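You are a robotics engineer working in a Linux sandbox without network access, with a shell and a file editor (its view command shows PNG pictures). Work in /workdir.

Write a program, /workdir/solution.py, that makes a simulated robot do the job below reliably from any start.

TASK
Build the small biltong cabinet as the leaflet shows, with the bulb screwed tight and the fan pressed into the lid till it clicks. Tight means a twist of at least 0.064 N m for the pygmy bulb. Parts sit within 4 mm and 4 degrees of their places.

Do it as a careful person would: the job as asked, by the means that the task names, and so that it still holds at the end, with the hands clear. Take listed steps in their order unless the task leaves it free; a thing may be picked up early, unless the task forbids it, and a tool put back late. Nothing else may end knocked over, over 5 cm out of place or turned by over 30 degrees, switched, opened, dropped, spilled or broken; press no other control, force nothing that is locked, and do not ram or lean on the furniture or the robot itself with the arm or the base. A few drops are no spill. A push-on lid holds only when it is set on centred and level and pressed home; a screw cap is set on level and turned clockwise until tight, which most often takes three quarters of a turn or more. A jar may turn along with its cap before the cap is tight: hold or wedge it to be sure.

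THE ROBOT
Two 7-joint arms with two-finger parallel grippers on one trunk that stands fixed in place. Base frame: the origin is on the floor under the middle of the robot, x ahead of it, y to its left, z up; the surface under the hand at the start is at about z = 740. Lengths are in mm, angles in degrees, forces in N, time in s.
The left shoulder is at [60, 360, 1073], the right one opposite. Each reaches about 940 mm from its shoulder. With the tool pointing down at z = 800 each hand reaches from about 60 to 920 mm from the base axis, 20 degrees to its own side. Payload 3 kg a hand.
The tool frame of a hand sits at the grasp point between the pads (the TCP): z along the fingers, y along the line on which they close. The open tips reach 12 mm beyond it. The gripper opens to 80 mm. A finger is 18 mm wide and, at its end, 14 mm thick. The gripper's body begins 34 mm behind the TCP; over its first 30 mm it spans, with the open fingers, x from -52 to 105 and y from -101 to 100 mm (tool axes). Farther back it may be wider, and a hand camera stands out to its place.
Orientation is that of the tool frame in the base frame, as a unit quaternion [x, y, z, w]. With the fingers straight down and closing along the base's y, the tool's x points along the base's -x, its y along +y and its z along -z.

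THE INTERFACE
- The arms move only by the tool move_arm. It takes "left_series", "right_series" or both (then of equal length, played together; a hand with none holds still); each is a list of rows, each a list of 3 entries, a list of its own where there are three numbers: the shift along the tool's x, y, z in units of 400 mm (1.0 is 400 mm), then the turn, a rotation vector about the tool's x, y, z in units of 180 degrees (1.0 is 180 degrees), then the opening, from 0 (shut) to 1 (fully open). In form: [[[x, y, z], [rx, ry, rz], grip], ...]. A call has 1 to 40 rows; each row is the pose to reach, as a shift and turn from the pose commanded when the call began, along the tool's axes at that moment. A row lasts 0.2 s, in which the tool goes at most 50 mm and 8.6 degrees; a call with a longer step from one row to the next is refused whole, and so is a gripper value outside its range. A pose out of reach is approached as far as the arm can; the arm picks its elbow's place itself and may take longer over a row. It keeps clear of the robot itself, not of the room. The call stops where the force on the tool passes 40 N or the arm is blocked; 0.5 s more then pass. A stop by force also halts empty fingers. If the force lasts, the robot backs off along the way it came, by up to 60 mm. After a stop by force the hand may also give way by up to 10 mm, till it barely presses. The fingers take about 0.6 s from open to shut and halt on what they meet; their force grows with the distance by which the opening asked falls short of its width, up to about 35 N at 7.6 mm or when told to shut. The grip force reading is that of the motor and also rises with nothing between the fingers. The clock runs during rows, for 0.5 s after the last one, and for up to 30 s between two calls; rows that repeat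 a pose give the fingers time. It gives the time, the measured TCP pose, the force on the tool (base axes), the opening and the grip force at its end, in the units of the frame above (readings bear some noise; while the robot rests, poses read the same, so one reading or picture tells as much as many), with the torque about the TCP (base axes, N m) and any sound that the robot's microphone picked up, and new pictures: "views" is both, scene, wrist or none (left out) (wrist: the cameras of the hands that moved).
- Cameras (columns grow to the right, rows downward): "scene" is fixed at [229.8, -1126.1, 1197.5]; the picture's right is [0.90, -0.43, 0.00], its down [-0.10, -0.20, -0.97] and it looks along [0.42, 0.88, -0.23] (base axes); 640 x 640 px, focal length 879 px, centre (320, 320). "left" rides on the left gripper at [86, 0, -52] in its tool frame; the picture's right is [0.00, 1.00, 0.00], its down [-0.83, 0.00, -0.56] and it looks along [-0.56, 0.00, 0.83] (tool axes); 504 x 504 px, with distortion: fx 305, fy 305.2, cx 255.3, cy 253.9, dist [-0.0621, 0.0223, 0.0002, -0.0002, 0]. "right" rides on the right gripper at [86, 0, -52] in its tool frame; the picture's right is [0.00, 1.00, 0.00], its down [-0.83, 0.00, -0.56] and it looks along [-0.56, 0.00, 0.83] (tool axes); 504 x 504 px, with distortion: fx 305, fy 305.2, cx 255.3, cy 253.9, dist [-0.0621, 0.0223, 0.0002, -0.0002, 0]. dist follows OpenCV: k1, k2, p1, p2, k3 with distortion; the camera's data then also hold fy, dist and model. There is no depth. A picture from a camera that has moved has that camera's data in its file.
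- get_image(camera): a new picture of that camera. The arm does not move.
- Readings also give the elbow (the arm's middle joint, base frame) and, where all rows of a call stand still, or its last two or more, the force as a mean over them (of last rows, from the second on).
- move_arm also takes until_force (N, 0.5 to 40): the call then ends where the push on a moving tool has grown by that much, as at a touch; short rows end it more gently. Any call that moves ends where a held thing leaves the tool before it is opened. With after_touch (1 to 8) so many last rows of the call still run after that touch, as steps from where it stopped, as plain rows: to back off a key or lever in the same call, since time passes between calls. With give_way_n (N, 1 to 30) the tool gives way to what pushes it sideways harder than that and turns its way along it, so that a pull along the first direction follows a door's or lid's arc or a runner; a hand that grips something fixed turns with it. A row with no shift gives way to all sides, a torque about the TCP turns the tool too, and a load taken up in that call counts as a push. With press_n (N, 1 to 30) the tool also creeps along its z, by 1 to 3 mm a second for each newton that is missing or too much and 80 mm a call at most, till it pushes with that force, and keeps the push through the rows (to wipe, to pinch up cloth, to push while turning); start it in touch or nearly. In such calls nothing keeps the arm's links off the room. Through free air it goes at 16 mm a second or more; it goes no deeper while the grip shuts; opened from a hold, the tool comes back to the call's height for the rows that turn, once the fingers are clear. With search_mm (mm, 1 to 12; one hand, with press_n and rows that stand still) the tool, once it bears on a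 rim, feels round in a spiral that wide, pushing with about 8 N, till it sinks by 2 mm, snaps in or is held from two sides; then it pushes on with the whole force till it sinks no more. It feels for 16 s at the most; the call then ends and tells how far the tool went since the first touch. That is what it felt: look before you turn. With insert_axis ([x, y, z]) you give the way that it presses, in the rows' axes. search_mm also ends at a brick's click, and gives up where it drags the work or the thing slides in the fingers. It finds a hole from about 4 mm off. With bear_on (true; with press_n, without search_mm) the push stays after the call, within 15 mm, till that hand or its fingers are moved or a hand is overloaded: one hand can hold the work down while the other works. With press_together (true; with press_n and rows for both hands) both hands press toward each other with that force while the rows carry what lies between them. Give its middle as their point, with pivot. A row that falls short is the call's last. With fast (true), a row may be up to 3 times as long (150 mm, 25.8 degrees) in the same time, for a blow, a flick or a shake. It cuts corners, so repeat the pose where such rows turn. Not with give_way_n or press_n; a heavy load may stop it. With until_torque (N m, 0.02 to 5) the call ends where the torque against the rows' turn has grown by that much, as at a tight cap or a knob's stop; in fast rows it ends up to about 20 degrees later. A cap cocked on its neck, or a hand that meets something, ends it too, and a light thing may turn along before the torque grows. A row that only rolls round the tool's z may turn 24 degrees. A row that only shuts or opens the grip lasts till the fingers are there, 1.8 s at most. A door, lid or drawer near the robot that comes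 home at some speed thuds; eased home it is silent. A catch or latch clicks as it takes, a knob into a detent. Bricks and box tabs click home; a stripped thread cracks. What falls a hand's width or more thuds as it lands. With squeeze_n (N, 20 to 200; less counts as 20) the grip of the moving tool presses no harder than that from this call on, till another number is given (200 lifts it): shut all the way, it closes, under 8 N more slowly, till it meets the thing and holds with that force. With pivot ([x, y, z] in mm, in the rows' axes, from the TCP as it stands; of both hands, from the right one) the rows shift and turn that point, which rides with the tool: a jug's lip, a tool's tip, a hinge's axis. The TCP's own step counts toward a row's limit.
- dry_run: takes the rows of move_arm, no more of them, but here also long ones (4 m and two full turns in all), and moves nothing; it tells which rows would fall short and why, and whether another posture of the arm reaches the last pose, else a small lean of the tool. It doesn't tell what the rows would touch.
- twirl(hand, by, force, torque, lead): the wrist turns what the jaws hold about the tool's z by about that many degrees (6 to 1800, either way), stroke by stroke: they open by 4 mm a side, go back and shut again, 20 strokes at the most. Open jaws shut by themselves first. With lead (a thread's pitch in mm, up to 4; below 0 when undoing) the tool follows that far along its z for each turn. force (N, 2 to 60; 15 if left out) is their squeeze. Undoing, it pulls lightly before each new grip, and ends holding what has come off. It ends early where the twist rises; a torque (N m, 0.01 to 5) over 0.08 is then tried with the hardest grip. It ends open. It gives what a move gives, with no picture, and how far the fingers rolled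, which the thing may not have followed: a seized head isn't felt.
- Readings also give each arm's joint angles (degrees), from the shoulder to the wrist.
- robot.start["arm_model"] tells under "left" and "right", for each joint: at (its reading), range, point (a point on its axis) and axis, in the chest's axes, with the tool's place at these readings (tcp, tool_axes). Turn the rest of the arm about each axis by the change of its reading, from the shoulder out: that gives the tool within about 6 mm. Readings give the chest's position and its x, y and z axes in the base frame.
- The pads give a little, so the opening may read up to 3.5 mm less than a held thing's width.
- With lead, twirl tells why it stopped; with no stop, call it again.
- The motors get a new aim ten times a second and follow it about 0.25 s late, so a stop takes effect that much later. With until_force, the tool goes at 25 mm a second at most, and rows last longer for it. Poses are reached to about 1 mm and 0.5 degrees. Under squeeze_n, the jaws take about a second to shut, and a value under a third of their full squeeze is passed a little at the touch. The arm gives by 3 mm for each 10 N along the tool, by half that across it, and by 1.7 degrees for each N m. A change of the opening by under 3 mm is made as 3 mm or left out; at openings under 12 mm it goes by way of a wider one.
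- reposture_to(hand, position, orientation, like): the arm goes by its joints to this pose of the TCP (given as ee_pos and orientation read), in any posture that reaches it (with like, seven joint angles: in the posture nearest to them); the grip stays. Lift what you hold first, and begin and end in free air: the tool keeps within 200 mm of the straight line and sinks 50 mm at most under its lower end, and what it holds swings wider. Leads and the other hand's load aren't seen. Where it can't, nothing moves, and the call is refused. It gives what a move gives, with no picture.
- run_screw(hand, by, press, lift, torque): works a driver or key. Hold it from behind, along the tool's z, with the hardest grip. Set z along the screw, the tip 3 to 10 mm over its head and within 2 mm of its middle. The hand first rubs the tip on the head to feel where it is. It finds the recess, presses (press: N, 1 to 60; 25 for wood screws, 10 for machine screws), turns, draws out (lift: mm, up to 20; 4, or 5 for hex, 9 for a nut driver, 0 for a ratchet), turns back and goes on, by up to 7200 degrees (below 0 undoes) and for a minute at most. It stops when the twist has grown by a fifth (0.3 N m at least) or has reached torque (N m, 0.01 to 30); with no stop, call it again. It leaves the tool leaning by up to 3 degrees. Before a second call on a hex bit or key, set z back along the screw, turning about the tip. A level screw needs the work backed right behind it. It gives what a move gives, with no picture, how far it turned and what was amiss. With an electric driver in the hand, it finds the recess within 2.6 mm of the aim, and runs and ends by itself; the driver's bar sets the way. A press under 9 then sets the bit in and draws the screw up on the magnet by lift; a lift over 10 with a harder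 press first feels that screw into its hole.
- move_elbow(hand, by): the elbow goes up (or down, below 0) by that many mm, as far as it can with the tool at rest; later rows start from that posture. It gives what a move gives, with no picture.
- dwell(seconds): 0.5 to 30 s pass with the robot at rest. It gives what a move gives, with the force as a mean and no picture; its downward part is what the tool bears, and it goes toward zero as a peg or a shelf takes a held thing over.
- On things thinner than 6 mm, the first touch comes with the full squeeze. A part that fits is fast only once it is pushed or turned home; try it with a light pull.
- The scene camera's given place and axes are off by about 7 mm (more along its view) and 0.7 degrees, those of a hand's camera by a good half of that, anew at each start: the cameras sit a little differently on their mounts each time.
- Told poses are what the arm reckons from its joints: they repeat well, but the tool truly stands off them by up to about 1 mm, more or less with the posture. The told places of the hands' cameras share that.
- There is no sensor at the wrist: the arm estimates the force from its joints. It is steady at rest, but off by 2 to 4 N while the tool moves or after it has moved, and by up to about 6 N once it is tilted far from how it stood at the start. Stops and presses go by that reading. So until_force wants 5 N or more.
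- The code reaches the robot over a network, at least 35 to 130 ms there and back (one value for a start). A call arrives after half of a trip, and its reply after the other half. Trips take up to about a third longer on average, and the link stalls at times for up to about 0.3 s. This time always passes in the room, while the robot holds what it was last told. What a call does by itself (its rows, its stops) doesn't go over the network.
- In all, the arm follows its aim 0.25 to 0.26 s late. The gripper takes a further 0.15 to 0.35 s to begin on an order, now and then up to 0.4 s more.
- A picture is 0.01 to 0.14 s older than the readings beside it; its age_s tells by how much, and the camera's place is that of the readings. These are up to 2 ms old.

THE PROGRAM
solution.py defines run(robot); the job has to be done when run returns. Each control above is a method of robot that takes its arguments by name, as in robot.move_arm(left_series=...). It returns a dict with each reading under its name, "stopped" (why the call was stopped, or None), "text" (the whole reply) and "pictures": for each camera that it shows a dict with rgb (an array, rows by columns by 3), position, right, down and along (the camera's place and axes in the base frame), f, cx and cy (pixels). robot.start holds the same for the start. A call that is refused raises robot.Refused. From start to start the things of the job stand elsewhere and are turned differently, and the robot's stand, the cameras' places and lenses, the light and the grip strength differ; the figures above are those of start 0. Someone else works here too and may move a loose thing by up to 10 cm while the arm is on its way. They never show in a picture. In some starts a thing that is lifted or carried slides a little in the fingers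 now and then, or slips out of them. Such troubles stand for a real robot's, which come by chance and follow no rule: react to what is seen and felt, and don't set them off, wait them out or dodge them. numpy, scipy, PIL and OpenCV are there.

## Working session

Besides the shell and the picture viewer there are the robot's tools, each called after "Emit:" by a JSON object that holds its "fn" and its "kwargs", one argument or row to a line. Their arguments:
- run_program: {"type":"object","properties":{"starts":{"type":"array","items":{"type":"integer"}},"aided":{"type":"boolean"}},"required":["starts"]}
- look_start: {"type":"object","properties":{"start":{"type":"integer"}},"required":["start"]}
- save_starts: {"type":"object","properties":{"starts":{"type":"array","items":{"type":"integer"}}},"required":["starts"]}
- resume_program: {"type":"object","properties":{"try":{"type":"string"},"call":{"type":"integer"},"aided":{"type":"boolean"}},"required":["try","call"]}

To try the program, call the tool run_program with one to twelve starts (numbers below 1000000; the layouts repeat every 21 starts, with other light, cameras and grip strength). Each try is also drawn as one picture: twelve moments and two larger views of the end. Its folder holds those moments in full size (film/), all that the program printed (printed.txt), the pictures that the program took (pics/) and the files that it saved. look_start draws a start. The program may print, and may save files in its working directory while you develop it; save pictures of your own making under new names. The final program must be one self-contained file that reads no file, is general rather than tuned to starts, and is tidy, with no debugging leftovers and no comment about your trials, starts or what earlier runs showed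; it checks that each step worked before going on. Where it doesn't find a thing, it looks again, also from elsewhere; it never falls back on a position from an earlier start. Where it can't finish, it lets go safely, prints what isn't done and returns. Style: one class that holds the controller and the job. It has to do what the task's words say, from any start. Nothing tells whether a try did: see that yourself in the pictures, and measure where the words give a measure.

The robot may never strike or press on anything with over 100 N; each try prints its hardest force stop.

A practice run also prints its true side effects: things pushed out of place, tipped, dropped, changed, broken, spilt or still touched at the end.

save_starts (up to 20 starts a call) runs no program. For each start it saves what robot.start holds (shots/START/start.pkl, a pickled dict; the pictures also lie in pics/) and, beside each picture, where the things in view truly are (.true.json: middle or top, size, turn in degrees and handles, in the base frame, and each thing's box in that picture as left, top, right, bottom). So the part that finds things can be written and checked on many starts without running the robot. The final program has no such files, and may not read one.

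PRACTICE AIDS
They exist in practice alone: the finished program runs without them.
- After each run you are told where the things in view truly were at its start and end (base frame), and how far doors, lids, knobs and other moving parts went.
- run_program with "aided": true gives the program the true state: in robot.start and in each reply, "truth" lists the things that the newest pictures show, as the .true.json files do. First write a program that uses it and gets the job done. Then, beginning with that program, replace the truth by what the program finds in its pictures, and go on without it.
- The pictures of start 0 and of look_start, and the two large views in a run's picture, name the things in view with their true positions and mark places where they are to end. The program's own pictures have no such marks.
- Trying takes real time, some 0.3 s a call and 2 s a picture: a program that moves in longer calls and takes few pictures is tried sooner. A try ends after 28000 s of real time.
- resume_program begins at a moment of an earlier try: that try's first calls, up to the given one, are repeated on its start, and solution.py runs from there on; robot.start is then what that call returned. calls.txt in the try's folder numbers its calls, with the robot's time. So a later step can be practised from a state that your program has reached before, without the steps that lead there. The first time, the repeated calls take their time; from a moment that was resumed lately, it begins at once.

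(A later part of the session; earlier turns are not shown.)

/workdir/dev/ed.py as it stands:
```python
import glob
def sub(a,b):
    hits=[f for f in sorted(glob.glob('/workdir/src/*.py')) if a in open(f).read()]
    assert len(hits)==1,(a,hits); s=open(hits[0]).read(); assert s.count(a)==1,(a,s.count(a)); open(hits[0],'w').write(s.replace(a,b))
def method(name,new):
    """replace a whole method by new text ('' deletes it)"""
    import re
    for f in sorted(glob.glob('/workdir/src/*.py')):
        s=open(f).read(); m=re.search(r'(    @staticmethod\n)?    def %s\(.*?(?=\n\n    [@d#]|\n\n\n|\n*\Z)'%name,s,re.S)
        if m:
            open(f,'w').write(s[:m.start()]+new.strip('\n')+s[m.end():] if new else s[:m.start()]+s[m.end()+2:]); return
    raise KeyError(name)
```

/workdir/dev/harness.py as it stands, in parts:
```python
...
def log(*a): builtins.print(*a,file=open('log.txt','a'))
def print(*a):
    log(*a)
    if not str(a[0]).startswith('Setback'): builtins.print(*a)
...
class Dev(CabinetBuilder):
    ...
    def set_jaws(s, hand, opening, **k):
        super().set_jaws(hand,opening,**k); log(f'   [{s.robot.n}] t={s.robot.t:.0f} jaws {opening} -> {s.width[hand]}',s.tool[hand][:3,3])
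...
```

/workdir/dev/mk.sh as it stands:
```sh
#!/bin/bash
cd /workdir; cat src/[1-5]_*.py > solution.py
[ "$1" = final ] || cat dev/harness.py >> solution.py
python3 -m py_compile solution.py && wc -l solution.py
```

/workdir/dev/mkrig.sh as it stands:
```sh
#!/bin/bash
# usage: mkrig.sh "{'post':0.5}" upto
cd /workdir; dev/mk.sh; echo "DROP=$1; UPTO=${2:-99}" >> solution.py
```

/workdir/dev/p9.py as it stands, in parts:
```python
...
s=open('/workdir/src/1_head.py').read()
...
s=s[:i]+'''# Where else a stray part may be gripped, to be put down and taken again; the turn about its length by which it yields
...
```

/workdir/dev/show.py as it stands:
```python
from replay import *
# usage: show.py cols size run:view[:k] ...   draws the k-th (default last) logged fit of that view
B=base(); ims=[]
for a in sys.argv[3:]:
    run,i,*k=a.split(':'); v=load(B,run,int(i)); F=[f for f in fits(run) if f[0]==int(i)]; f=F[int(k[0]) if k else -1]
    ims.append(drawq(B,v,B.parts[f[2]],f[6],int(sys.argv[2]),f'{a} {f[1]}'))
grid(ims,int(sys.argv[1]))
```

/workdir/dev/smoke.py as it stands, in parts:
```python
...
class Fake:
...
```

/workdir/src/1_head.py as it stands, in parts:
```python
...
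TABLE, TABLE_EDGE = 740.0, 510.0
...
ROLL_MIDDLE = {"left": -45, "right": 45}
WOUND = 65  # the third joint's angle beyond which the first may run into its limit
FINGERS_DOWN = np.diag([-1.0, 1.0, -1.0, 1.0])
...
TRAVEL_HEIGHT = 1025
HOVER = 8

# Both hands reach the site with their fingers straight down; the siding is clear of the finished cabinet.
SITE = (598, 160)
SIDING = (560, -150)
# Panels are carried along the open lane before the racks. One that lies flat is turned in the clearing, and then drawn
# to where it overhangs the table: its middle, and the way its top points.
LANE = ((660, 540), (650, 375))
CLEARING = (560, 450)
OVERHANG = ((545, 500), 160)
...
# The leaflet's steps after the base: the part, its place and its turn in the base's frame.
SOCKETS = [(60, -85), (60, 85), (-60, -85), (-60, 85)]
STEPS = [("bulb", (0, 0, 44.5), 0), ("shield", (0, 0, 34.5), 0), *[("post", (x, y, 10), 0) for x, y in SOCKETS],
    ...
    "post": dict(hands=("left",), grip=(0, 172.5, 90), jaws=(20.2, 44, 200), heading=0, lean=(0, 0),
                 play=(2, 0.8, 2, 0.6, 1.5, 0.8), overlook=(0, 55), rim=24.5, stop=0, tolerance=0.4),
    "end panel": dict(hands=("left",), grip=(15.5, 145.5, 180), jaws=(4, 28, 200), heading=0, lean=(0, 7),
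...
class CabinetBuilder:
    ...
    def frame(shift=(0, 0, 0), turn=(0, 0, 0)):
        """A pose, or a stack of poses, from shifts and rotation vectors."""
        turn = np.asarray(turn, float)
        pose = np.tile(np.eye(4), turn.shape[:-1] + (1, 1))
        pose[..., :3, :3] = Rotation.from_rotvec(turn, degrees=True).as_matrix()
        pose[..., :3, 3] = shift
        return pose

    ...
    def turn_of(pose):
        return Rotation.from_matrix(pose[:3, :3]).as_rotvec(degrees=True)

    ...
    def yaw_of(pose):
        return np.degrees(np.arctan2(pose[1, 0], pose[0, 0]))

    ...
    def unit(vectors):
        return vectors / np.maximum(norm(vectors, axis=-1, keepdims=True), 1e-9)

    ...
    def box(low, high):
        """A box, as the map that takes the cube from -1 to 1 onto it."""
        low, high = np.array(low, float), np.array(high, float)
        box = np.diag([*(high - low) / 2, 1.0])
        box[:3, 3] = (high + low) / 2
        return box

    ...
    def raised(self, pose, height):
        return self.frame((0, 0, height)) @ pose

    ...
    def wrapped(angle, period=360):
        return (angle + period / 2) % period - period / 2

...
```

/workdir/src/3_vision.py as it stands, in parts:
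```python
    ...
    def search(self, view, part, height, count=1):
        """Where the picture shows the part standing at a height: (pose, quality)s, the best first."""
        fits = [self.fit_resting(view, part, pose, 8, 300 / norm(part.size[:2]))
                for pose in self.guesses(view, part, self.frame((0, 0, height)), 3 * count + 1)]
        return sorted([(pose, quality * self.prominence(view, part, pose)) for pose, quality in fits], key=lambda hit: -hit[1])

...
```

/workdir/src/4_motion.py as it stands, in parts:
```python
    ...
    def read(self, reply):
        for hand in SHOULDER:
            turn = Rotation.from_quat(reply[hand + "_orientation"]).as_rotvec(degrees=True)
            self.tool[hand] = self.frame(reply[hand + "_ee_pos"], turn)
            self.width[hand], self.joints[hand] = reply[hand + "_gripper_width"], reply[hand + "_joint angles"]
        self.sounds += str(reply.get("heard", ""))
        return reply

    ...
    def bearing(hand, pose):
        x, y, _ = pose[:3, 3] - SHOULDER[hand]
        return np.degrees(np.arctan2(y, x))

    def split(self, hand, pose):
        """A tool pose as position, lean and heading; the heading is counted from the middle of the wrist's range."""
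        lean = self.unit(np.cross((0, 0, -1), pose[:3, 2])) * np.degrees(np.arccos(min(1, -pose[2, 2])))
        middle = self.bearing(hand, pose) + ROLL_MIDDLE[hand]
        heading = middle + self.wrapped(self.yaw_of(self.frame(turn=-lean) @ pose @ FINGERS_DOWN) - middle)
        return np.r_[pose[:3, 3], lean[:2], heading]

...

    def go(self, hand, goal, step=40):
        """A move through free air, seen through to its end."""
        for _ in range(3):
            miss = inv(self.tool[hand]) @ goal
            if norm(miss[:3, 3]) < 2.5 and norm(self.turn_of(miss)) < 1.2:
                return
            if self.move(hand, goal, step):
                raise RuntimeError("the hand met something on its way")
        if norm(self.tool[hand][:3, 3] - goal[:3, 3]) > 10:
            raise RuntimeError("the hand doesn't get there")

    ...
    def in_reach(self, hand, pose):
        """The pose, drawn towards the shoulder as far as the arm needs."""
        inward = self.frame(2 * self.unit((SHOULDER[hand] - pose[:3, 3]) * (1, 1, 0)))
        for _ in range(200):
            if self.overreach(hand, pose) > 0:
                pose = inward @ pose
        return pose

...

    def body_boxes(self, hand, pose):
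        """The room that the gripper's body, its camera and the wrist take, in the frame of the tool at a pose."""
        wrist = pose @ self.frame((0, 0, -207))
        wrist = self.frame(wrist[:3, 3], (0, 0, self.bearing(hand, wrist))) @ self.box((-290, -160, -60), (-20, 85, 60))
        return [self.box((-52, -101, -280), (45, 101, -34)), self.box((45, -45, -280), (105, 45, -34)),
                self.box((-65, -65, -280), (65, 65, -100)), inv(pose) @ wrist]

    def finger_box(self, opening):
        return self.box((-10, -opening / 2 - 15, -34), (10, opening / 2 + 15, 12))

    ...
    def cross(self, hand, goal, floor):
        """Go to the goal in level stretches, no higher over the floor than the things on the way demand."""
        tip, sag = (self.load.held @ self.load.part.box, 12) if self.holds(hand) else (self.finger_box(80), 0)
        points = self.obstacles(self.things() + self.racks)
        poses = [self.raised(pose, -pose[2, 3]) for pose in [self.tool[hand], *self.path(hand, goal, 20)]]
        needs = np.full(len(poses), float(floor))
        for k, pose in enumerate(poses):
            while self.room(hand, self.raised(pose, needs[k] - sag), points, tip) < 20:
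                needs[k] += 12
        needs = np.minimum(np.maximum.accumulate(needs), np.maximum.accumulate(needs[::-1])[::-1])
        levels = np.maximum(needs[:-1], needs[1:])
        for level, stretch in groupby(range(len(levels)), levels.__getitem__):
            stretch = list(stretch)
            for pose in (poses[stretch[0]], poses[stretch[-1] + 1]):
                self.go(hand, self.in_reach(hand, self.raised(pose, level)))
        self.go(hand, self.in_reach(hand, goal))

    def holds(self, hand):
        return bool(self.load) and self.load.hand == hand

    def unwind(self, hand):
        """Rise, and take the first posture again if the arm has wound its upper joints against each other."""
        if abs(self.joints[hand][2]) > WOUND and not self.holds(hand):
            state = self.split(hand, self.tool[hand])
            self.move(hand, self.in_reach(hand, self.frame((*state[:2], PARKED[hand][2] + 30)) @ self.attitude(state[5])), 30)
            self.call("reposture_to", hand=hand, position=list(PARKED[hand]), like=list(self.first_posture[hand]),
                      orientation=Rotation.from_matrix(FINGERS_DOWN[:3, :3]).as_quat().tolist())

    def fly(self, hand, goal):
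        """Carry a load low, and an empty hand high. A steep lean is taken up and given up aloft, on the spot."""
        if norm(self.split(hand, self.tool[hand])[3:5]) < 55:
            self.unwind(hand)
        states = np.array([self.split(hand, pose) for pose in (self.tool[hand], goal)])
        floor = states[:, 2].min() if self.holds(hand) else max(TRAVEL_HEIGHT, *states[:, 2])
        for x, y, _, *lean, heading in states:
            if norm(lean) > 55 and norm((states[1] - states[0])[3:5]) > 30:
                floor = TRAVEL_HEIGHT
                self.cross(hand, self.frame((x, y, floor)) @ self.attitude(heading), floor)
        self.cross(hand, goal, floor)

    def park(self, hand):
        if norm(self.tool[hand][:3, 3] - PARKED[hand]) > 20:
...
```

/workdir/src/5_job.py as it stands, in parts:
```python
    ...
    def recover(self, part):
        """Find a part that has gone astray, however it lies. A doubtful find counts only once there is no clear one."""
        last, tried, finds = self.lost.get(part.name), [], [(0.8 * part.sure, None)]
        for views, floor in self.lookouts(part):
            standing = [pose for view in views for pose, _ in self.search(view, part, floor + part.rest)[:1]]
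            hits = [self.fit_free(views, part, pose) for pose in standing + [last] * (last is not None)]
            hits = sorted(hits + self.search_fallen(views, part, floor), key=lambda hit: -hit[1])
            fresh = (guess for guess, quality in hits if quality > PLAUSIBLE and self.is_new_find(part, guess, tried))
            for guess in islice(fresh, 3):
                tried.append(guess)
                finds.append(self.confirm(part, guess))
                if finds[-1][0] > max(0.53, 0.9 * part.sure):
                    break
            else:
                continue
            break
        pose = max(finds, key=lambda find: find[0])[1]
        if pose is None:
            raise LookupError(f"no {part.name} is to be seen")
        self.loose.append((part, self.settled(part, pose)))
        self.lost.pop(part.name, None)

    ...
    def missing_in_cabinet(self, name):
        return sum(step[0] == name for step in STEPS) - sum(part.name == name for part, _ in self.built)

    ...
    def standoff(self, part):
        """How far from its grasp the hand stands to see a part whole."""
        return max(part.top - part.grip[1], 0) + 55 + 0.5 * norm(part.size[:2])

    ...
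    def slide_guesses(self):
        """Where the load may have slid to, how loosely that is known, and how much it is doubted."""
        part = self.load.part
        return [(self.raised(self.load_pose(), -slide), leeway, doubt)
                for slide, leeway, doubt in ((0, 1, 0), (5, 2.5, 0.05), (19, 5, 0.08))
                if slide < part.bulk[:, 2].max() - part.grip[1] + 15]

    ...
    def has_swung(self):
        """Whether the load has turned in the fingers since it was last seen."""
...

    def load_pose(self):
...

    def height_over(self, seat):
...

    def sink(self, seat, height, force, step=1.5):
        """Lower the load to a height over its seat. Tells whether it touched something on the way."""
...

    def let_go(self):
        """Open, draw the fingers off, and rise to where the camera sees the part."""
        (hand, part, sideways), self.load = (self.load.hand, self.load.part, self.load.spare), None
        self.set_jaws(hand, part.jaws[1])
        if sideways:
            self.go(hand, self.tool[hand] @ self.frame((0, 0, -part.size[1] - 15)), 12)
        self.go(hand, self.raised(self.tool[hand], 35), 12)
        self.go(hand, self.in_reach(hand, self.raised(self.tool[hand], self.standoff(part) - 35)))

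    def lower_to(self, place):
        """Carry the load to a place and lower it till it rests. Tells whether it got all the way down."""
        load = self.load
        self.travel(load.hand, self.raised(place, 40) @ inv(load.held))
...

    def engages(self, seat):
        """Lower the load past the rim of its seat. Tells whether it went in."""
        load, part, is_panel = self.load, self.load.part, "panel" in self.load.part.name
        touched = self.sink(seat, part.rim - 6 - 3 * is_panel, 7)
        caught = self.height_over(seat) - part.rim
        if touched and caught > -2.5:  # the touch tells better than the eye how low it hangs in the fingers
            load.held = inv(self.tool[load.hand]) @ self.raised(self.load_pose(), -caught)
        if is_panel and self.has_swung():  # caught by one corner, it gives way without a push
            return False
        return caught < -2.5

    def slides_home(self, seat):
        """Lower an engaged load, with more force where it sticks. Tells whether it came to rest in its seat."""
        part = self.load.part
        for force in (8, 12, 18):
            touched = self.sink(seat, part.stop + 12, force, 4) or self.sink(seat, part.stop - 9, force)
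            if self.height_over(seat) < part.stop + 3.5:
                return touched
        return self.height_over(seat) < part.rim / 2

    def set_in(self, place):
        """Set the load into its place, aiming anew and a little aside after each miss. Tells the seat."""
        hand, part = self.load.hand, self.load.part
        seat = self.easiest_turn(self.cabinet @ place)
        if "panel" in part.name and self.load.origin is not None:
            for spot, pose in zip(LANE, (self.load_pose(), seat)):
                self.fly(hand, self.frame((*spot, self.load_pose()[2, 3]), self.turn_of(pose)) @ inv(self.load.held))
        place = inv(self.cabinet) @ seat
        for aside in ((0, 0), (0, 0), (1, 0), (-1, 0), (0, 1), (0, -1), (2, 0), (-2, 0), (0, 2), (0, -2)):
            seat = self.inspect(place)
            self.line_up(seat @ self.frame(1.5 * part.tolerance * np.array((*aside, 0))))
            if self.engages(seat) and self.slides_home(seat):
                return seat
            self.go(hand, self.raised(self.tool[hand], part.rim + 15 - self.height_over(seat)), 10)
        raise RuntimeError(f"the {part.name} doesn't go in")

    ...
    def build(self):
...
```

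```bash
cd /workdir/runs; grep -n -B6 -A14 "arm was blocked" 033_start67/log.txt | cut -c1-230 | sed 's/  */ /g' | head -60; grep -n -A22 "something is in the way" 033_start70/log.txt | cut -c1-200 | sed 's/  */ /g'; grep -n -B8 "something is in the way" 033_start70/log.txt | cut -c1-200 | sed 's/  */ /g'
```

```text
91- v53 search_fallen post 23s 0.65([719,173,748]|90) 0.65([719,173,748]|90) 0.65([719,173,748]|90) 0.64([719,173,748]|90) truth {(721.0, 173.0, 750.0, 90)}
92- v56 confirm ([719,173,748]|90) q 0.7 0.7 0.71 0.71 0.47 True ([720,173,748]|90) err [-1.5 -0.3 -1.7] tilt 90 dyaw -0.4
93- grasp post left [718.8 240.1 754.7 0.2 -0.2 90.6] cost 104 over -120 dry 1 REGRIP [ 0. 4. 165.] [-90. 0.]
94- [284] t=684 jaws 0 -> 19.4 [718.6 240. 755.1]
95- lower_to post ([755,,90,838]|0) tool [751. 89. 905. 16. -89. 10.]
96- v57 see_load post q 0.0 0.0 0.0 d [ 0. 0. -0.] [0. 0. 0.] err [-2.8 0.2 -1.4] tilt 180 dyaw -0.2
97: [293] t=704 STOP stopped in row 10 (left hand): the arm was blocked (hand on something outside); the commanded pose is now the measured o [752.1, 88.5, 911.2] 19.4 [76.5, 94.6, -61.7, 85.7, 90.1, -28.9, 3.0]
98- sink to -10.0 F7: 6.2 True [-2.3 -1.9] [-1.3, 3.9, -3.8]
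99- [294] t=705 jaws 44 -> 44.3 [752.4 88.1 911.5]
100: [295] t=707 STOP stopped in row 3 (left hand): the arm was blocked (hand on something outside); the commanded pose is now the measured on [746.7, 88.9, 911.0] 44.3 [77.8, 94.6, -61.8, 87.9, 88.8, -28.8, 4.9]
101-Setback: the hand met something on its way.
102- grasp post left [734.9 417.8 918.5 -0. 0. 1.2] cost 13 over -120 dry 2
103- v58 see_loose post q0.62 at [737.7 417.1 746. ] d [ 2.8 -0.7 0. ] [ 0. 0. -1.4] err [-0.3 0.1 0.5] tilt 0 dyaw -0.2
104- [304] t=725 jaws 0 -> 20.0 [737.8 417.2 919. ]
105- v59 see_load post q 0.5 0.43 0.64 d [ -0.1 0.1 -24.6] [-0. 0.6 0. ] err [-0.4 0.3 -5.4] tilt 0 dyaw -0.4
106- v59 see_cabinet base q0.89 at [596.9 161.7 739.2] d [-0.1 0.9 -1.4] [ 0. 0. -0.] err [-1.1 0.7 -0.3] tilt 0 dyaw -0.6
107- lined up in 5 [-0.06, -0.04, 32.29] [-0.14, -0.06, 0.13]
108- sink to 18.5 F7: 18.5 False [-0.1 0.3] [0.0, -1.9, 0.9]
109- sink to -9.0 F8: -5.9 False [-0.1 -0.4] [-1.3, -1.5, 6.9]
110- v60 see_load post q 0.62 0.6 0.58 d [-0.1 -0. 0. ] [-0.1 -0.5 -0.1] err [ 0. 0.1 -5.3] tilt 1 dyaw -0.4
111- v60 see_cabinet base q0.90 at [597.2 161.4 739.1] d [ 0.3 -0.3 -1.5] [-0. 0. 0.1] err [-0.8 0.4 -0.4] tilt 0 dyaw -0.5
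112- lined up in 3 [-0.19, -0.11, 32.62] [-0.29, 0.11, 0.09]
113- sink to 18.5 F7: 19.0 False [-0.8 -0.1] [0.0, -1.7, 1.5]
114- sink to 12.0 F8: 18.8 True [-0.4 -0.5] [1.4, -2.1, -0.2]
40:Setback: something is in the way of the fan.
41- lower_to fan ([627,,35,756]|0) tool [627. 35. 769. 11. -18. 30.]
42- v25 see_load fan q 0.16 0.36 d [ -1.3 -0.5 -10.6] [-0. 4.6 0. ] err [-1.6 -2. 3. ] tilt 0
43- sink to -10.0 F7: 5.1 True [ 0.1 -0. ] [0.0, 0.3, 0.3]
44- [132] t=266 jaws 66 -> 66.0 [627.7 35.9 784.9]
45- grasp fan right [627.4 35.4 769.2 -3.3 -20.8 -10.1] cost 18 over -142 dry 0
46- v26 see_loose fan q0.06 at [633.7 51.8 740.2] d [ 6.2 16.3 0. ] [ 0. -0. 0.] err [ -6.3 -44.3 0.2] tilt 0
47- v26 scan: fan(641,97,740)
48- pick failed
49- grasp fan right [641.1 96.7 769. 0. -0. -60. ] cost 11 over -54 dry 0
50- v27 see_loose fan q0.15 at [655.4 100.2 740. ] d [14.3 3.5 0. ] [ 0. 0. -0.] err [ 3.4 -28.8 0. ] tilt 0
51- v27 scan: fan(653,130,740)
52- pick failed
53- grasp fan right [652.9 130. 769. 0. -0. 50. ] cost 1 over -24 dry 0
54- v28 see_loose fan q0.78 at [652.3 129.9 740. ] d [-0.6 -0.1 0. ] [0. 0. 0.] err [0.3 0.9 0. ] tilt 0
55- v29 close_in fan q0.73 at [652.8 129.8 740.4] d [ 0.5 -0.1 0.4] [ 0. -0. 0.] err [0.8 0.8 0.4] tilt 0
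56- [150] t=300 jaws 0 -> 44.6 [651.5 129.6 769.1]
57- lower_to fan ([,560,-150,,756]|0) tool [ 560. -150. 769. 0. 0. 20.]
58- v30 see_load fan q 0.67 0.67 d [0.2 0.2 0.1] [ 0. 0.4 -0. ] err [ 1.2 -0.2 -0.2] tilt 1
59- sink to -10.0 F7: 0.5 True [ 0.7 -0.2] [-0.9, -0.3, 0.8]
60- [164] t=321 jaws 66 -> 65.8 [ 560.1 -150.6 769.4]
61-== [166] t=324 real=541 place_base () J [-20 -27 -8] [-4 23 25]
62- grasp base left [809. 188.8 797. -0. 0. -17.8] cost 0 over -28 dry 0
32- v22 see_loose fan q0.81 at [627.4 35.6 740.2] d [ 0.4 -0.2 0. ] [ 0. -0. -0.] err [1.4 0.5 0.2] tilt 0
33- v23 close_in fan q0.56 at [627.1 35.2 740.6] d [-0.2 -0.4 0.4] [-0. 0. 0.] err [1.1 0.1 0.6] tilt 0
34- [106] t=228 jaws 0 -> 44.9 [627.2 35.7 769.7]
35- lower_to fan ([,560,-150,,756]|0) tool [ 560. -150. 769. 7. -20. 20.]
36- [108] t=232 DRIFT fan [ 4.7 0.8 11. ] tilt 0 at [627.0, 36.0, 842.0] tcp [628. 35.2 867.8] w 43.9
37- v24 see_load fan q 0.13 0.25 d [ 0. 0. -0.] [-0. 0. -0.] err [ 0.8 0. 13.1] tilt 0
38- sink to -10.0 F7: 13.2 True [-0.1 0.1] [-0.9, 1.2, 1.1]
39- sink to -10.0 F12: 13.2 True [-0. 0.1] [-1.2, 0.0, 2.7]
40:Setback: something is in the way of the fan.
```

```bash
cd /workdir/runs; sed -n 114,140p 033_start67/log.txt | cut -c1-200 | sed 's/  */ /g'; cd ../dev; python3 show.py 3 400 033_start67:59 033_start67:60 033_start67:61
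```

```text
 sink to 12.0 F8: 18.8 True [-0.4 -0.5] [1.4, -2.1, -0.2]
 sink to 12.0 F12: 19.0 True [ 0.1 -0.5] [0.6, -2.8, 0.3]
 [329] SHORT move_arm [658.1, 76.3, 966.5] [74.1, 43.2, -60.9, 96.6, 41.4, 65.5, 1.0] 
 [330] t=771 DRIFT post [ 2.7 -0. -5. ] tilt 2 at [657.0, 76.0, 872.0] tcp [659.3 76.4 960.7] w 20.0
 sink to -9.0 F18: 13.0 True [3.7 0.1] [-0.9, -1.7, 0.5]
 v61 see_load post q 0.62 0.62 0.58 d [-0.5 0. 0.3] [0.2 1.1 0.3] err [ 0.7 0.6 -10.8] tilt 2 dyaw 0.0
 v61 see_cabinet base q0.91 at [597. 161.7 739.1] d [-0.2 0.4 -1.5] [-0. 0. -0.] err [-1. 0.7 -0.4] tilt 0 dyaw -0.5
 lined up in 3 [-0.38, -0.17, 32.98] [0.05, 0.1, -0.02]
 sink to 18.5 F7: 19.0 False [ 0.5 -0.5] [0.3, -2.5, 1.5]
 sink to -9.0 F8: 13.5 True [ 0. -0.2] [0.2, -0.6, 1.3]
 sink to -9.0 F12: 13.4 True [ 0. -0.4] [0.8, -0.9, 1.8]
 sink to -9.0 F18: 13.3 True [-0.2 -0. ] [0.8, -1.3, 1.7]
 v62 see_load post q 0.52 0.59 0.58 d [-0.1 -0. -2.5] [ 0.1 0. -0. ] err [ 0.9 -0.1 -13.7] tilt 1 dyaw 0.6
 v62 see_cabinet base q0.91 at [597.1 161.4 739.1] d [ 0.1 -0.3 -1.5] [-0. 0. -0.] err [-0.9 0.4 -0.4] tilt 0 dyaw -0.5
 lined up in 7 [0.02, -0.87, 32.32] [-0.33, -0.22, 0.19]
 sink to 18.5 F7: 18.4 False [-0.8 -1.6] [0.5, -1.4, 1.3]
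 sink to -9.0 F8: 11.2 True [ 0.4 -1.1] [1.0, -0.2, 1.2]
 sink to -9.0 F12: 11.2 True [-1.2 -1.2] [1.0, -0.3, 1.4]
 sink to -9.0 F18: 10.9 True [-0.4 -0.9] [0.4, -1.2, 1.0]
 [362] t=822 HEARD thud
 [362] t=822 jaws 44 -> 43.7 [655.1 75.9 961. ]
 v63 examine post q0.27 at [658.1 76.4 753.9] d [1.8 0.5 3.3] [0.1 0.2 1.1] err [-101.5 11.3 82.4] tilt 101 dyaw 5.6
 v64 see_cabinet base q0.85 at [597. 161.8 739.7] d [-0.1 0.3 -0.9] [ 0. 0. -0.] err [-1. 0.8 0.2] tilt 0 dyaw -0.5
 v64 examine post q0.04 at [657.1 74.9 750.6] d [ 0.9 -1.3 -0. ] [-0.3 -0.1 0.1] err [-103. 10.4 79.1] tilt 101 dyaw 4.6
 [370] REPOSTURE [87.8, 35.4, -73.3, 95.8, 35.0, 75.6, 42.1] -> [-45.9, -27.6, 16.0, 148.7, 8.6, 58.3, -36.2]
 v65 see_cabinet base q0.81 at [596.4 161.4 739. ] d [-0.6 -0.4 -1.7] [0. 0. 0.] err [-1.6 0.4 -0.5] tilt 0 dyaw -0.5
 v65 examine post q0.19 at [655.4 73.2 757.8] d [-0.3 -2.6 7.1] [1. 0. 2.1] err [-104.6 6.5 86.2] tilt 101 dyaw 6.6/workdir/dev/replay.py:39: RuntimeWarning: overflow encountered in scalar subtract
  for p,s in zip((U-c)*z+size/2,q): cv2.circle(im,(int(p[0]*16),int(p[1]*16)),24,(int(255*(1-s)),int(255*s),0 if s>0.3 else 255),-1,cv2.LINE_AA,4)
/workdir/dev/replay.py:39: RuntimeWarning: overflow encountered in scalar multiply
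  for p,s in zip((U-c)*z+size/2,q): cv2.circle(im,(int(p[0]*16),int(p[1]*16)),24,(int(255*(1-s)),int(255*s),0 if s>0.3 else 255),-1,cv2.LINE_AA,4)
```

View /tmp/m.png

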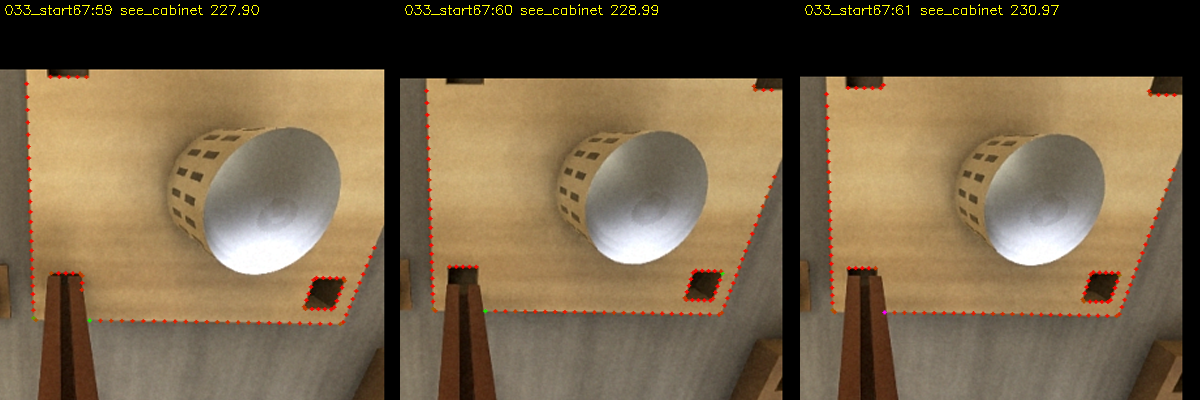

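```bash
cd /workdir/runs; python3 - <<'E'
import glob,re,collections
C=collections.defaultdict(list)
for d in sorted(glob.glob('0[23][0-9]_start*')):
    try: t=open(d+'/log.txt').read()
    except: continue
    if int(d[:3])<26: continue
    for st in t.split('\n== '):
        m=re.search(r'install (.*?)( J |\n)',st.split('\n')[0]+'\n')
        if not m: continue
        S=re.findall(r'sink to (\S+) F(\d+): (\S+) (True|False)',st)
        C[m[1]].append((d,S))
for k,v in C.items():
    odd=[(d,S) for d,S in v if len(S)>2]
    print(k,len(v),'odd',len(odd))
    for d,S in odd[:7]: print('   ',d,' '.join(f"{float(a):.0f}F{f}:{h}{t[0]}" for a,f,h,t in S)[:200])
E
```

```text
bulb 49 odd 5
    026_start17 6F7:7.9F -2F8:7.9T -10F7:1.2T -10F7:1.2T -10F7:1.2T -10F7:1.5T
    029_start31 6F7:6.9F -2F8:6.8T -10F7:-5.6T -10F7:-6.4T -10F7:-1.8T -10F7:-1.6T
    033_start63 -10F7:-0.3T -10F7:0.7T 6F7:7.8F -2F8:7.8T
    033_start65 -10F7:-0.3T -10F7:0.7T 6F7:7.6F -2F8:7.6T
    033_start66 6F7:9.6T 6F7:7.4F -2F8:7.4T
shield 41 odd 1
    029_start25 -0F7:9.0F -0F7:10.9F -0F7:4.7F -0F7:11.8F -0F7:5.9F -0F7:6.7F -0F7:5.7F -0F7:12.4F -0F7:8.4F -0F7:8.5F -10F7:1.5T -0F7:7.8F -0F7:10.9F -0F7:7.9F -0F7:10.3F -0F7:11.5F -0F7:11.2F -0F7:8.1F -0F7:10.9F -
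post 138 odd 10
    026_start16 18F7:27.9T 18F7:29.9T 18F7:17.8F 12F8:16.8T -9F12:13.7T -9F18:13.7T 18F7:18.6F 12F8:18.6T 12F12:18.6T -9F18:17.7T 18F7:19.6F 12F8:19.5T 12F12:19.6T -9F18:19.0T 18F7:19.0F 12F8:19.0T 12F12:18.9T -9F18:
    029_start40 18F7:23.9T 18F7:18.1F -9F8:-0.8T
    033_start63 -10F7:-0.6T 18F7:18.5F -9F8:-0.1T
    033_start63 -10F7:0.0T 18F7:19.1F -9F8:-0.1T
    033_start64 -10F7:-0.9T 18F7:18.6F -9F8:-0.4T
    033_start66 -10F7:-0.0T 18F7:18.7F -9F8:-0.7T
    033_start67 -10F7:6.2T 18F7:18.5F -9F8:-5.9F 18F7:19.0F 12F8:18.8T 12F12:19.0T -9F18:13.0T 18F7:19.0F -9F8:13.5T -9F12:13.4T -9F18:13.3T 18F7:18.4F -9F8:11.2T -9F12:11.2T -9F18:10.9T -10F7:-1.3T 18F7:18.6F -9F8:-
end panel 57 odd 1
    031_start52 161F7:161.2F 161F7:157.3F 12F8:137.0T 12F12:135.4T 12F18:131.5T 161F7:161.4F 12F8:127.7T 12F12:126.0T 12F18:126.4T 161F7:157.8F 161F7:157.1F 161F7:157.8F 161F7:160.0F 12F8:127.1T 12F12:126.2T 12F18:12
clear panel 48 odd 5
    029_start21 164F7:167.7T 164F7:164.5F -9F8:-1.1T
    029_start29 164F7:169.2T 164F7:164.5F -9F8:0.5T
    029_start30 164F7:163.8F 164F7:173.7T 164F7:170.1T 164F7:172.2T 164F7:172.2T 164F7:170.6T 164F7:170.0T 164F7:170.8T 164F7:171.2T 164F7:169.4T 12F7:19.1T -10F12:8.9T 164F7:163.9F 164F7:173.2T 164F7:170.1T 164F7:17
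    029_start38 164F7:168.9T 164F7:170.0T 164F7:168.9T 164F7:169.9T 164F7:169.5T 164F7:170.7T 164F7:169.6T 164F7:170.3T 164F7:170.3T 164F7:169.5T 12F7:28.3T 12F12:26.4T 12F7:25.2T -10F12:0.5T 164F7:163.9F -9F8:1.0T
    029_start38 164F7:164.1F 164F7:172.2T 164F7:170.9T 164F7:170.9T 164F7:171.1T 164F7:170.9T 164F7:170.5T 164F7:169.9T 164F7:171.1T 164F7:171.2T 164F7:164.3F 164F7:172.3T 164F7:169.1T 164F7:170.3T 164F7:170.2T 164F7
rod 55 odd 1
    029_start36 -10F7:0.5T -10F7:0.6T 15F7:15.1F -9F8:0.4T
lid 18 odd 1
    029_start28 2F7:2.0F -9F8:-9.3F 2F7:1.4F -9F8:-9.2F 2F7:1.9F -9F8:-8.7F 2F7:2.5F -9F8:-9.3F 2F7:2.4F -9F8:-9.3F 2F7:2.9F -9F8:-9.4F 2F7:1.8F -9F8:-9.3F 2F7:2.6F -9F8:-8.2F 2F7:1.6F -9F8:-9.0F 2F7:2.6F -9F8:-8.9F 
fan 18 odd 18
    026_start11 9F7:8.8F -8F8:-0.2T -14F14:-1.7T
    026_start13 9F7:8.9F -8F8:0.1T -14F14:-0.9T
    026_start14 9F7:9.0F -8F8:0.7T -14F14:0.7T -14F22:-0.5F
    026_start16 9F7:9.0F -8F8:0.1T -14F14:-1.7T
    026_start18 9F7:9.0F -8F8:-0.7T -14F14:-2.0T
    026_start2 9F7:8.6F -8F8:-0.4T -14F14:-0.4T -14F22:-1.9F
    026_start3 9F7:8.9F -8F8:1.1T -14F14:1.2T -14F22:-0.1T
```

```bash
cd /workdir/dev; cat > p11.py <<'E'
from ed import *
sub("WOUND = 65  # the third joint's angle beyond which the first may run into its limit",
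    "WOUND = 65  # the first or third joint's angle beyond which the arm may run into its limits")
sub("HOVER = 8\n","HOVER = 8\nPACE, CARRYING_PACE = 40, 14  # mm a row\n")
sub("""# Panels are carried along the open lane before the racks. One that lies flat is turned in the clearing, and then drawn
# to where it overhangs the table: its middle, and the way its top points.
LANE = ((660, 540), (650, 375))
""","""# The first post is carried round the shield by the bypass, and panels along the open lane before the racks. A panel
# that lies flat is turned in the clearing, and drawn to where it overhangs the table: its middle, and its top's way.
BYPASS = (680, 105)
LANE = ((660, 540), (650, 375))
""")
sub("SOCKETS = [(60, -85), (60, 85), (-60, -85), (-60, 85)]","SOCKETS = [(-60, -85), (60, -85), (-60, 85), (60, 85)]")
sub("overlook=(0, 55), rim=24.5","overlook=(0, 66), rim=24.5")
sub('''    def go(self, hand, goal, step=40):
        """A move through free air, seen through to its end."""
''','''    def go(self, hand, goal, step=PACE):
        """A move through free air, seen through to its end. A load is carried gently."""
        step = min(step, CARRYING_PACE) if self.holds(hand) else step
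''')
method('body_boxes','''
    def body_boxes(self, hand, pose):
        """The room that the gripper's body, its camera, the wrist and the forearm take, in the frame of the tool."""
        wrist = pose @ self.frame((0, 0, -207))
        outward, lean = self.frame(turn=(0, 0, self.bearing(hand, wrist))), self.frame(turn=(*self.lean_of(pose), 0))
        wrist = self.frame(wrist[:3, 3] - 88 * (lean @ outward)[:3, 0]) @ outward @ self.frame(turn=(0, 15, 0))
        return [self.box((-52, -101, -280), (45, 101, -34)), self.box((45, -45, -280), (105, 45, -34)),
                self.box((-65, -65, -280), (65, 65, -100)), inv(pose) @ wrist @ self.box((-200, -160, -60), (55, 85, 60))]
''')
method('split','''
    def lean_of(self, pose):
        """The turn about the base's x and y that takes fingers pointing down to those of a tool pose."""
        return self.unit(np.array([pose[1, 2], -pose[0, 2]])) * np.degrees(np.arccos(min(1, -pose[2, 2])))

    def split(self, hand, pose):
        """A tool pose as position, lean and heading; the heading is counted from the middle of the wrist's range."""
        lean, middle = self.lean_of(pose), self.bearing(hand, pose) + ROLL_MIDDLE[hand]
        heading = middle + self.wrapped(self.yaw_of(self.frame(turn=(*-lean, 0)) @ pose @ FINGERS_DOWN) - middle)
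        return np.r_[pose[:3, 3], lean, heading]
''')
sub("if abs(self.joints[hand][2]) > WOUND and not self.holds(hand):","if np.abs(self.joints[hand][0:3:2]).max() > WOUND and not self.holds(hand):")
sub("if norm(self.split(hand, self.tool[hand])[3:5]) < 55:","if norm(self.lean_of(self.tool[hand])) < 55:")
sub("((0, 1, 0), (5, 2.5, 0.05), (19, 5, 0.08))","((0, 1, 0), (5, 2.5, 0.05), (12, 2.5, 0.06), (19, 3.5, 0.07))")
method('engages','''
    def engages(self, seat):
        """Lower the load past the rim of its seat. Tells whether it went in."""
        load, part, is_panel = self.load, self.load.part, "panel" in self.load.part.name
        depth = 9 if is_panel else max(6, 0.55 * (part.rim - part.stop))
        touched = self.sink(seat, part.rim - depth, 7)
        over = self.height_over(seat) - part.rim
        caught = over > 3.5 - depth
        if touched and caught:  # the touch tells better than the eye how low it hangs in the fingers
            load.held = inv(self.tool[load.hand]) @ self.raised(self.load_pose(), -over)
        if is_panel and self.has_swung():  # caught by one corner, it gives way without a push
            return False
        return not caught
''')
sub("self.sink(seat, part.stop - 9, force)","self.sink(seat, part.stop - 15, force)")
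method('let_go','''
    def let_go(self):
        """Open, draw the fingers off, and rise to where the camera sees the part. Till then it counts as astray."""
        hand, part, sideways = self.load.hand, self.load.part, self.load.spare
        self.lost[part.name], self.load = self.load_pose(), None
        self.set_jaws(hand, part.jaws[1])
        if sideways:
            self.go(hand, self.tool[hand] @ self.frame((0, 0, -part.size[1] - 15)), 12)
        self.go(hand, self.raised(self.tool[hand], 35), 12)
        self.go(hand, self.in_reach(hand, self.raised(self.tool[hand], self.standoff(part) - 35)))
        del self.lost[part.name]
''')
sub('''        if "panel" in part.name and self.load.origin is not None:
            for spot, pose in zip(LANE, (self.load_pose(), seat)):
                self.fly(hand, self.frame((*spot, self.load_pose()[2, 3]), self.turn_of(pose)) @ inv(self.load.held))
''','''        route = []
        if "panel" in part.name and self.load.origin is not None:
            route = zip(LANE, (self.load_pose(), seat))
        elif part.name == "post" and self.missing_in_cabinet("post") == len(SOCKETS):
            route = [(BYPASS, seat)]
        for spot, pose in route:
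            self.fly(hand, self.frame((*spot, self.load_pose()[2, 3]), self.turn_of(pose)) @ inv(self.load.held))
''')
sub("[(0.8 * part.sure, None)]","[(max(0.42, 0.8 * part.sure), None)]")
E
python3 p11.py; cd ..; dev/mk.sh; cd dev; cat smoke.py | head -50; python3 smoke.py v 0 2>&1 | grep -A12 -n "post" | head -70 | cut -c1-150
```

```text
1718 solution.py
from t1 import *
class Fake:
    class Refused(Exception): pass
    def __init__(s,st):
        s.start=st; s.B=None; s.n=0; s.rows=0; s.worst=-99; s.roll=0
        s.T={h:CabinetBuilder.frame(st[h+'_ee_pos'],Rotation.from_quat(st[h+'_orientation']).as_rotvec(degrees=True)) for h in SHOULDER}; s.w={h:80 for h in SHOULDER}
        s.M={h:inv(s.T[h])@CabinetBuilder.camera_pose(CabinetBuilder,st['pictures'][h]) for h in SHOULDER}
    def rep(s,**k):
        r=dict(stopped='x' if k.get('until_force') and s.B.load and (s.T[s.B.load.hand]@s.B.load.held)[2,3]<(s.B.seatz-7) else None,text='rose to the torque',heard='snap')
        for h in SHOULDER: r.update({h+'_ee_pos':s.T[h][:3,3].tolist(),h+'_orientation':Rotation.from_matrix(s.T[h][:3,:3]).as_quat().tolist(),h+'_gripper_width':s.w[h],h+'_joint angles':[0]*7})
        return r
    def move_arm(s,**k):
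        h='left' if 'left_series' in k else 'right'; rows=k[h+'_series']; assert 1<=len(rows)<=40; json.dumps(k); s.n+=1; s.rows+=len(rows); T0=s.T[h]
        for d,r,g in rows:
            T=T0@s.B.frame(np.array(d)*400,np.array(r)*180); D=inv(s.T[h])@T
            assert norm(D[:3,3])<=50 and norm(s.B.turn_of(D))<=8.6,(D,h); assert 0<=g<=1
            s.T[h]=T; s.worst=max(s.worst,s.B.overreach(h,T)); s.roll=max(s.roll,abs(s.B.split(h,T)[5]-s.B.bearing(h,T)-ROLL_MIDDLE[h]))
        s.w[h]=g*80 if g>0 else s.B.cur.jaws[0]
        return s.rep(**k)
    def dry_run(s,**k): return {'text':'every row is in reach'}
    def twirl(s,**k): s.w[k['hand']]=41; return s.rep(**k)
    def get_image(s,camera):
        C=s.T[camera]@s.M[camera]; p=dict(s.start['pictures'][camera],position=C[:3,3],right=C[:3,0],down=C[:3,1],along=C[:3,2]); s.pics=getattr(s,'pics',0)+1; return {'pictures':{camera:p}}
class S(CabinetBuilder):
    def fit(s,views,part,pose,spread,pivot=None,slack=3):
        view=views[-1]; n=len(s.outline(view,s.shape_at(part,pose),s.screens(view,part,pose))[0])
        if (V or n<25) and sys._getframe(2).f_code.co_name!="scan": print('   ',sys._getframe(1).f_code.co_name,part.name,n,s.split(view.hand,view.tool))
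        return pose,1.
    seatz=0
    def slides_home(s,seat): s.seatz=seat[2,3]+s.load.part.stop; r=super().slides_home(seat); s.seatz=0; return r
    def refine(s,*a): return np.zeros(12)
    def search(s,view,part,height,count=1):
        return [(s.frame(t['centre'][:2]+[0],(0,0,t['yaw']+OFF.get(part.name,90)))@s.frame((0,0,height)),1.) for t in s.truth if NAMES.get(t['name'])==part.name]
    def fetch(s,part): s.cur=part; super().fetch(part); V and print('fetch',part.name,s.split(s.load.hand,s.tool[s.load.hand]))
    def quality(s,*a): return 1
    def choose_grasp(s,part,pose):
        w=super().choose_grasp(part,pose)
        if part.name in('base','shield','lid','fan') or not w or w.cost>60: s.log.append(f"{part.name}:"+(f"{w.hand[0]}{s.split(w.hand,pose@w.tool)[5]:.0f}/{norm(s.split(w.hand,pose@w.tool)[3:5]):.0f}/c{w.cost:.0f}" if w else 'NONE'))
        return w
OFF={'rod':0,'end panel':0,'clear panel':0}
V=sys.argv[1]=='v'
for k in map(int,sys.argv[2:]):
    st=pickle.load(open(f'/workdir/shots/{k}/start.pkl','rb')); R=Fake(st); B=R.B=S(R); B.log=[]
    B.truth=json.load(open(f'/workdir/shots/{k}/pics/000_scene.true.json'))['things']
    t0=time.time(); B.build(); print(k,R.n,R.rows,R.pics,'over %.0f roll %.0f'%(R.worst,R.roll),'%.0fs'%(time.time()-t0),*B.log)
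```

```bash
cd /workdir/dev; python3 smoke.py v 0 2>&1 | tail -8 | cut -c1-200
```

```text
  File "<string>", line 856, in survey
  File "<string>", line 848, in sweep
  File "<string>", line 339, in look
  File "<string>", line 351, in attune
  File "/workdir/dev/smoke.py", line 27, in fit
    if (V or n<25) and sys._getframe(2).f_code.co_name!="scan": print('   ',sys._getframe(1).f_code.co_name,part.name,n,s.split(view.hand,view.tool))
                                                                                                            ^^^^^^^^^
AttributeError: 'types.SimpleNamespace' object has no attribute 'name'
```

```bash
cd /workdir/dev; sed -i 's/sys._getframe(1).f_code.co_name,part.name,n,/sys._getframe(1).f_code.co_name,getattr(part,"name",""),n,/' smoke.py; cat > t34.py <<'E'
import sys; sys.argv=['x','q']
exec(open('smoke.py').read())
class S2(S):
    def go(s,hand,goal,step=40):
        super().go(hand,goal,step)
        if s.load and s.load.part.name in NAMES_ and step>20: print(s.load.part.name[:5],s.load_pose()[:3,3].round().astype(int),end=' ')
    def fetch(s,part): print(); super().fetch(part)
NAMES_=('post','bulb','shield','end panel','clear panel','rod','lid','fan')
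k=0; st=pickle.load(open(f'/workdir/shots/{k}/start.pkl','rb')); R=Fake(st); B=R.B=S2(R); B.log=[]
B.truth=json.load(open(f'/workdir/shots/{k}/pics/000_scene.true.json'))['things']; B.build(); print(R.n,R.rows,B.log)
E
python3 t34.py | sed 's/  */ /g; s/\] [a-z ]*\[/ > /g' | cut -c1-330
```

```text
bulb [670 15 808 > 627 102 808 > 627 102 832 > 598 160 832 > 598 160 894 > 598 160 895] 
shiel [867 5 780 > 835 23 780 > 835 23 792 > 819 32 792 > 819 32 804 > 740 78 804 > 740 78 816 > 724 87 816 > 724 87 828 > 661 123 828 > 661 123 876 > 598 160 876 > 598 160 876 > 598 160 876] 
fan [746 -2 804 >  591 -125 804 >  591 -125 780 >  560 -150 780 >  560 -150 780] 
post [738 353 810 > 680 105 810 > 680 105 786 > 680 105 810 > 538 75 810 > 538 75 816 > 538 75 816] 
post [738 417 810 > 658 75 810 > 658 75 816 > 658 75 816] 
post [802 353 810 > 538 245 810 > 538 245 816 > 538 245 816] 
post [802 417 810 > 658 245 810 > 658 245 816 > 658 245 816] 
end p [690 555 824 > 660 540 824 > 660 540 788 > 660 540 824 > 657 447 824 > 657 447 812 > 650 375 812 > 650 375 788 > 650 375 812 > 636 288 812 > 636 288 980 > 598 45 980 > 598 45 957 > 598 75 957] 
end p [750 555 824 > 660 540 824 > 660 540 788 > 660 540 824 > 657 447 824 > 657 447 812 > 650 375 812 > 650 375 788 > 650 375 812 > 603 284 812 > 603 284 968 > 598 275 968 > 598 275 957 > 598 245 957] 
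clear [810 555 824 > 660 540 824 > 660 540 788 > 660 540 824 > 700 472 824 > 700 472 812 > 669 389 812 > 669 389 800 > 663 383 800 > 663 383 788 > 650 375 788 > 650 375 788 > 650 375 800 > 641 362 800 > 641 362 968 > 632 348 968 > 632 348 980 > 508 160 980 > 508 160 957 > 538 160 957] 
clear [882 554 825 > 660 540 825 > 660 540 789 > 660 540 825 > 699 475 827 > 699 475 815 > 668 388 812 > 668 388 800 > 662 383 800 > 662 383 788 > 650 375 788 > 650 375 788 > 650 375 812 > 653 360 812 > 653 360 980 > 688 160 980 > 688 160 957 > 658 160 957] 
rod [ 660 -150 816 > 651 -57 816 > 651 -57 984 > 629 160 984 >  629 160 1048 >  629 160 1048] 
rod [ 694 -150 816 > 667 -61 816 > 667 -61 984 > 598 160 984 >  598 160 1048] between_supports end panel 16 [ 598. 140. 1050.5 -0. 0. 90. ]
rod [ 598 160 1048] 
rod [ 730 -150 816 > 686 -65 816 > 686 -65 984 > 567 160 984 >  567 160 1048 >  567 160 1048] 
lid [ 883 -187 780 >  860 -159 780 >  860 -159 804 > 769 -48 804 > 769 -48 972 > 758 -34 972 > 758 -34 984 > 598 160 984 > 598 160 972 > 598 160 972] 
fan [ 560 -150 780 > 569 -80 780 > 569 -80 924 > 579 5 924 > 579 5 984 > 581 19 984 > 581 19 996 > 589 90 996 >  589 90 1008 >  598 160 1008 >  598 160 1064 >  598 160 1064] The cabinet is built.
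408 3356 ['base:l-9/0/c0', 'shield:r205/42/c27', 'fan:r29/0/c0', 'rod:r90/0/c76', 'rod:r90/0/c73', 'lid:r195/21/c12', 'fan:r20/0/c0']
```

```bash
cd /workdir/dev; cat > p12.py <<'E'
from ed import *
sub('''        """Go to the goal in level stretches, no higher over the floor than the things on the way demand."""''',
    '''        """Go to over the goal in level stretches, no higher over the floor than the things on the way demand."""''')
sub('''                self.go(hand, self.in_reach(hand, self.raised(pose, level)))
        self.go(hand, self.in_reach(hand, goal))
''','''                self.go(hand, self.in_reach(hand, self.raised(pose, level)))
''')
sub('''        self.cross(hand, goal, floor)
''','''        self.cross(hand, goal, floor)
        self.go(hand, self.in_reach(hand, goal))
''')
sub('''            self.fly(hand, self.frame((*spot, self.load_pose()[2, 3]), self.turn_of(pose)) @ inv(self.load.held))
''','''            self.cross(hand, self.frame((*spot, TABLE), self.turn_of(pose)) @ inv(self.load.held), self.tool[hand][2, 3])
''')
E
python3 p12.py; cd ..; dev/mk.sh; cd dev; python3 t34.py | sed 's/  */ /g; s/\] [a-z ]*\[/ > /g' | cut -c1-330 | sed -n '5,12p;18,19p'
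```

```text
1718 solution.py
fan [746 -2 804 >  591 -125 804 >  591 -125 780 >  560 -150 780 >  560 -150 780] 
post [738 353 810 > 680 105 810 > 680 105 810 > 538 75 810 > 538 75 816 > 538 75 816] 
post [738 417 810 > 658 75 810 > 658 75 816 > 658 75 816] 
post [802 353 810 > 538 245 810 > 538 245 816 > 538 245 816] 
post [802 417 810 > 658 245 810 > 658 245 816 > 658 245 816] 
end p [690 555 824 > 660 540 824 > 660 540 824 > 650 375 824 > 650 375 824 > 636 283 824 > 636 283 980 > 598 45 980 > 598 45 957 > 598 75 957] 
end p [750 555 824 > 660 540 824 > 660 540 824 > 650 375 824 > 650 375 824 > 604 286 824 > 604 286 968 > 598 275 968 > 598 275 957 > 598 245 957] 
clear [810 555 824 > 660 540 824 > 660 540 824 > 650 375 824 > 650 375 824 > 641 361 824 > 641 361 968 > 631 346 968 > 631 346 980 > 508 160 980 > 508 160 957 > 538 160 957] 
lid [ 883 -187 780 >  860 -159 780 >  860 -159 804 > 769 -48 804 > 769 -48 972 > 758 -34 972 > 758 -34 984 > 598 160 984 > 598 160 972 > 598 160 972] 
fan [ 560 -150 780 > 569 -80 780 > 569 -80 924 > 579 5 924 > 579 5 984 > 581 19 984 > 581 19 996 > 589 90 996 >  589 90 1008 >  598 160 1008 >  598 160 1064 >  598 160 1064] The cabinet is built.
```

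```bash
cd /workdir; sed -i "s/^RANGE=.*/RANGE={'base':230,'bulb':300,'shield':400,'fan':260,'post':400,'end panel':720,'clear panel':800,'rod':560,'lid':680}/" dev/harness.py; dev/mkrig.sh "{'post':0.3,'end panel':0.45,'clear panel':0.45,'rod':0.45,'lid':0.8,'fan':0.4}"
```

```text
1718 solution.py
```

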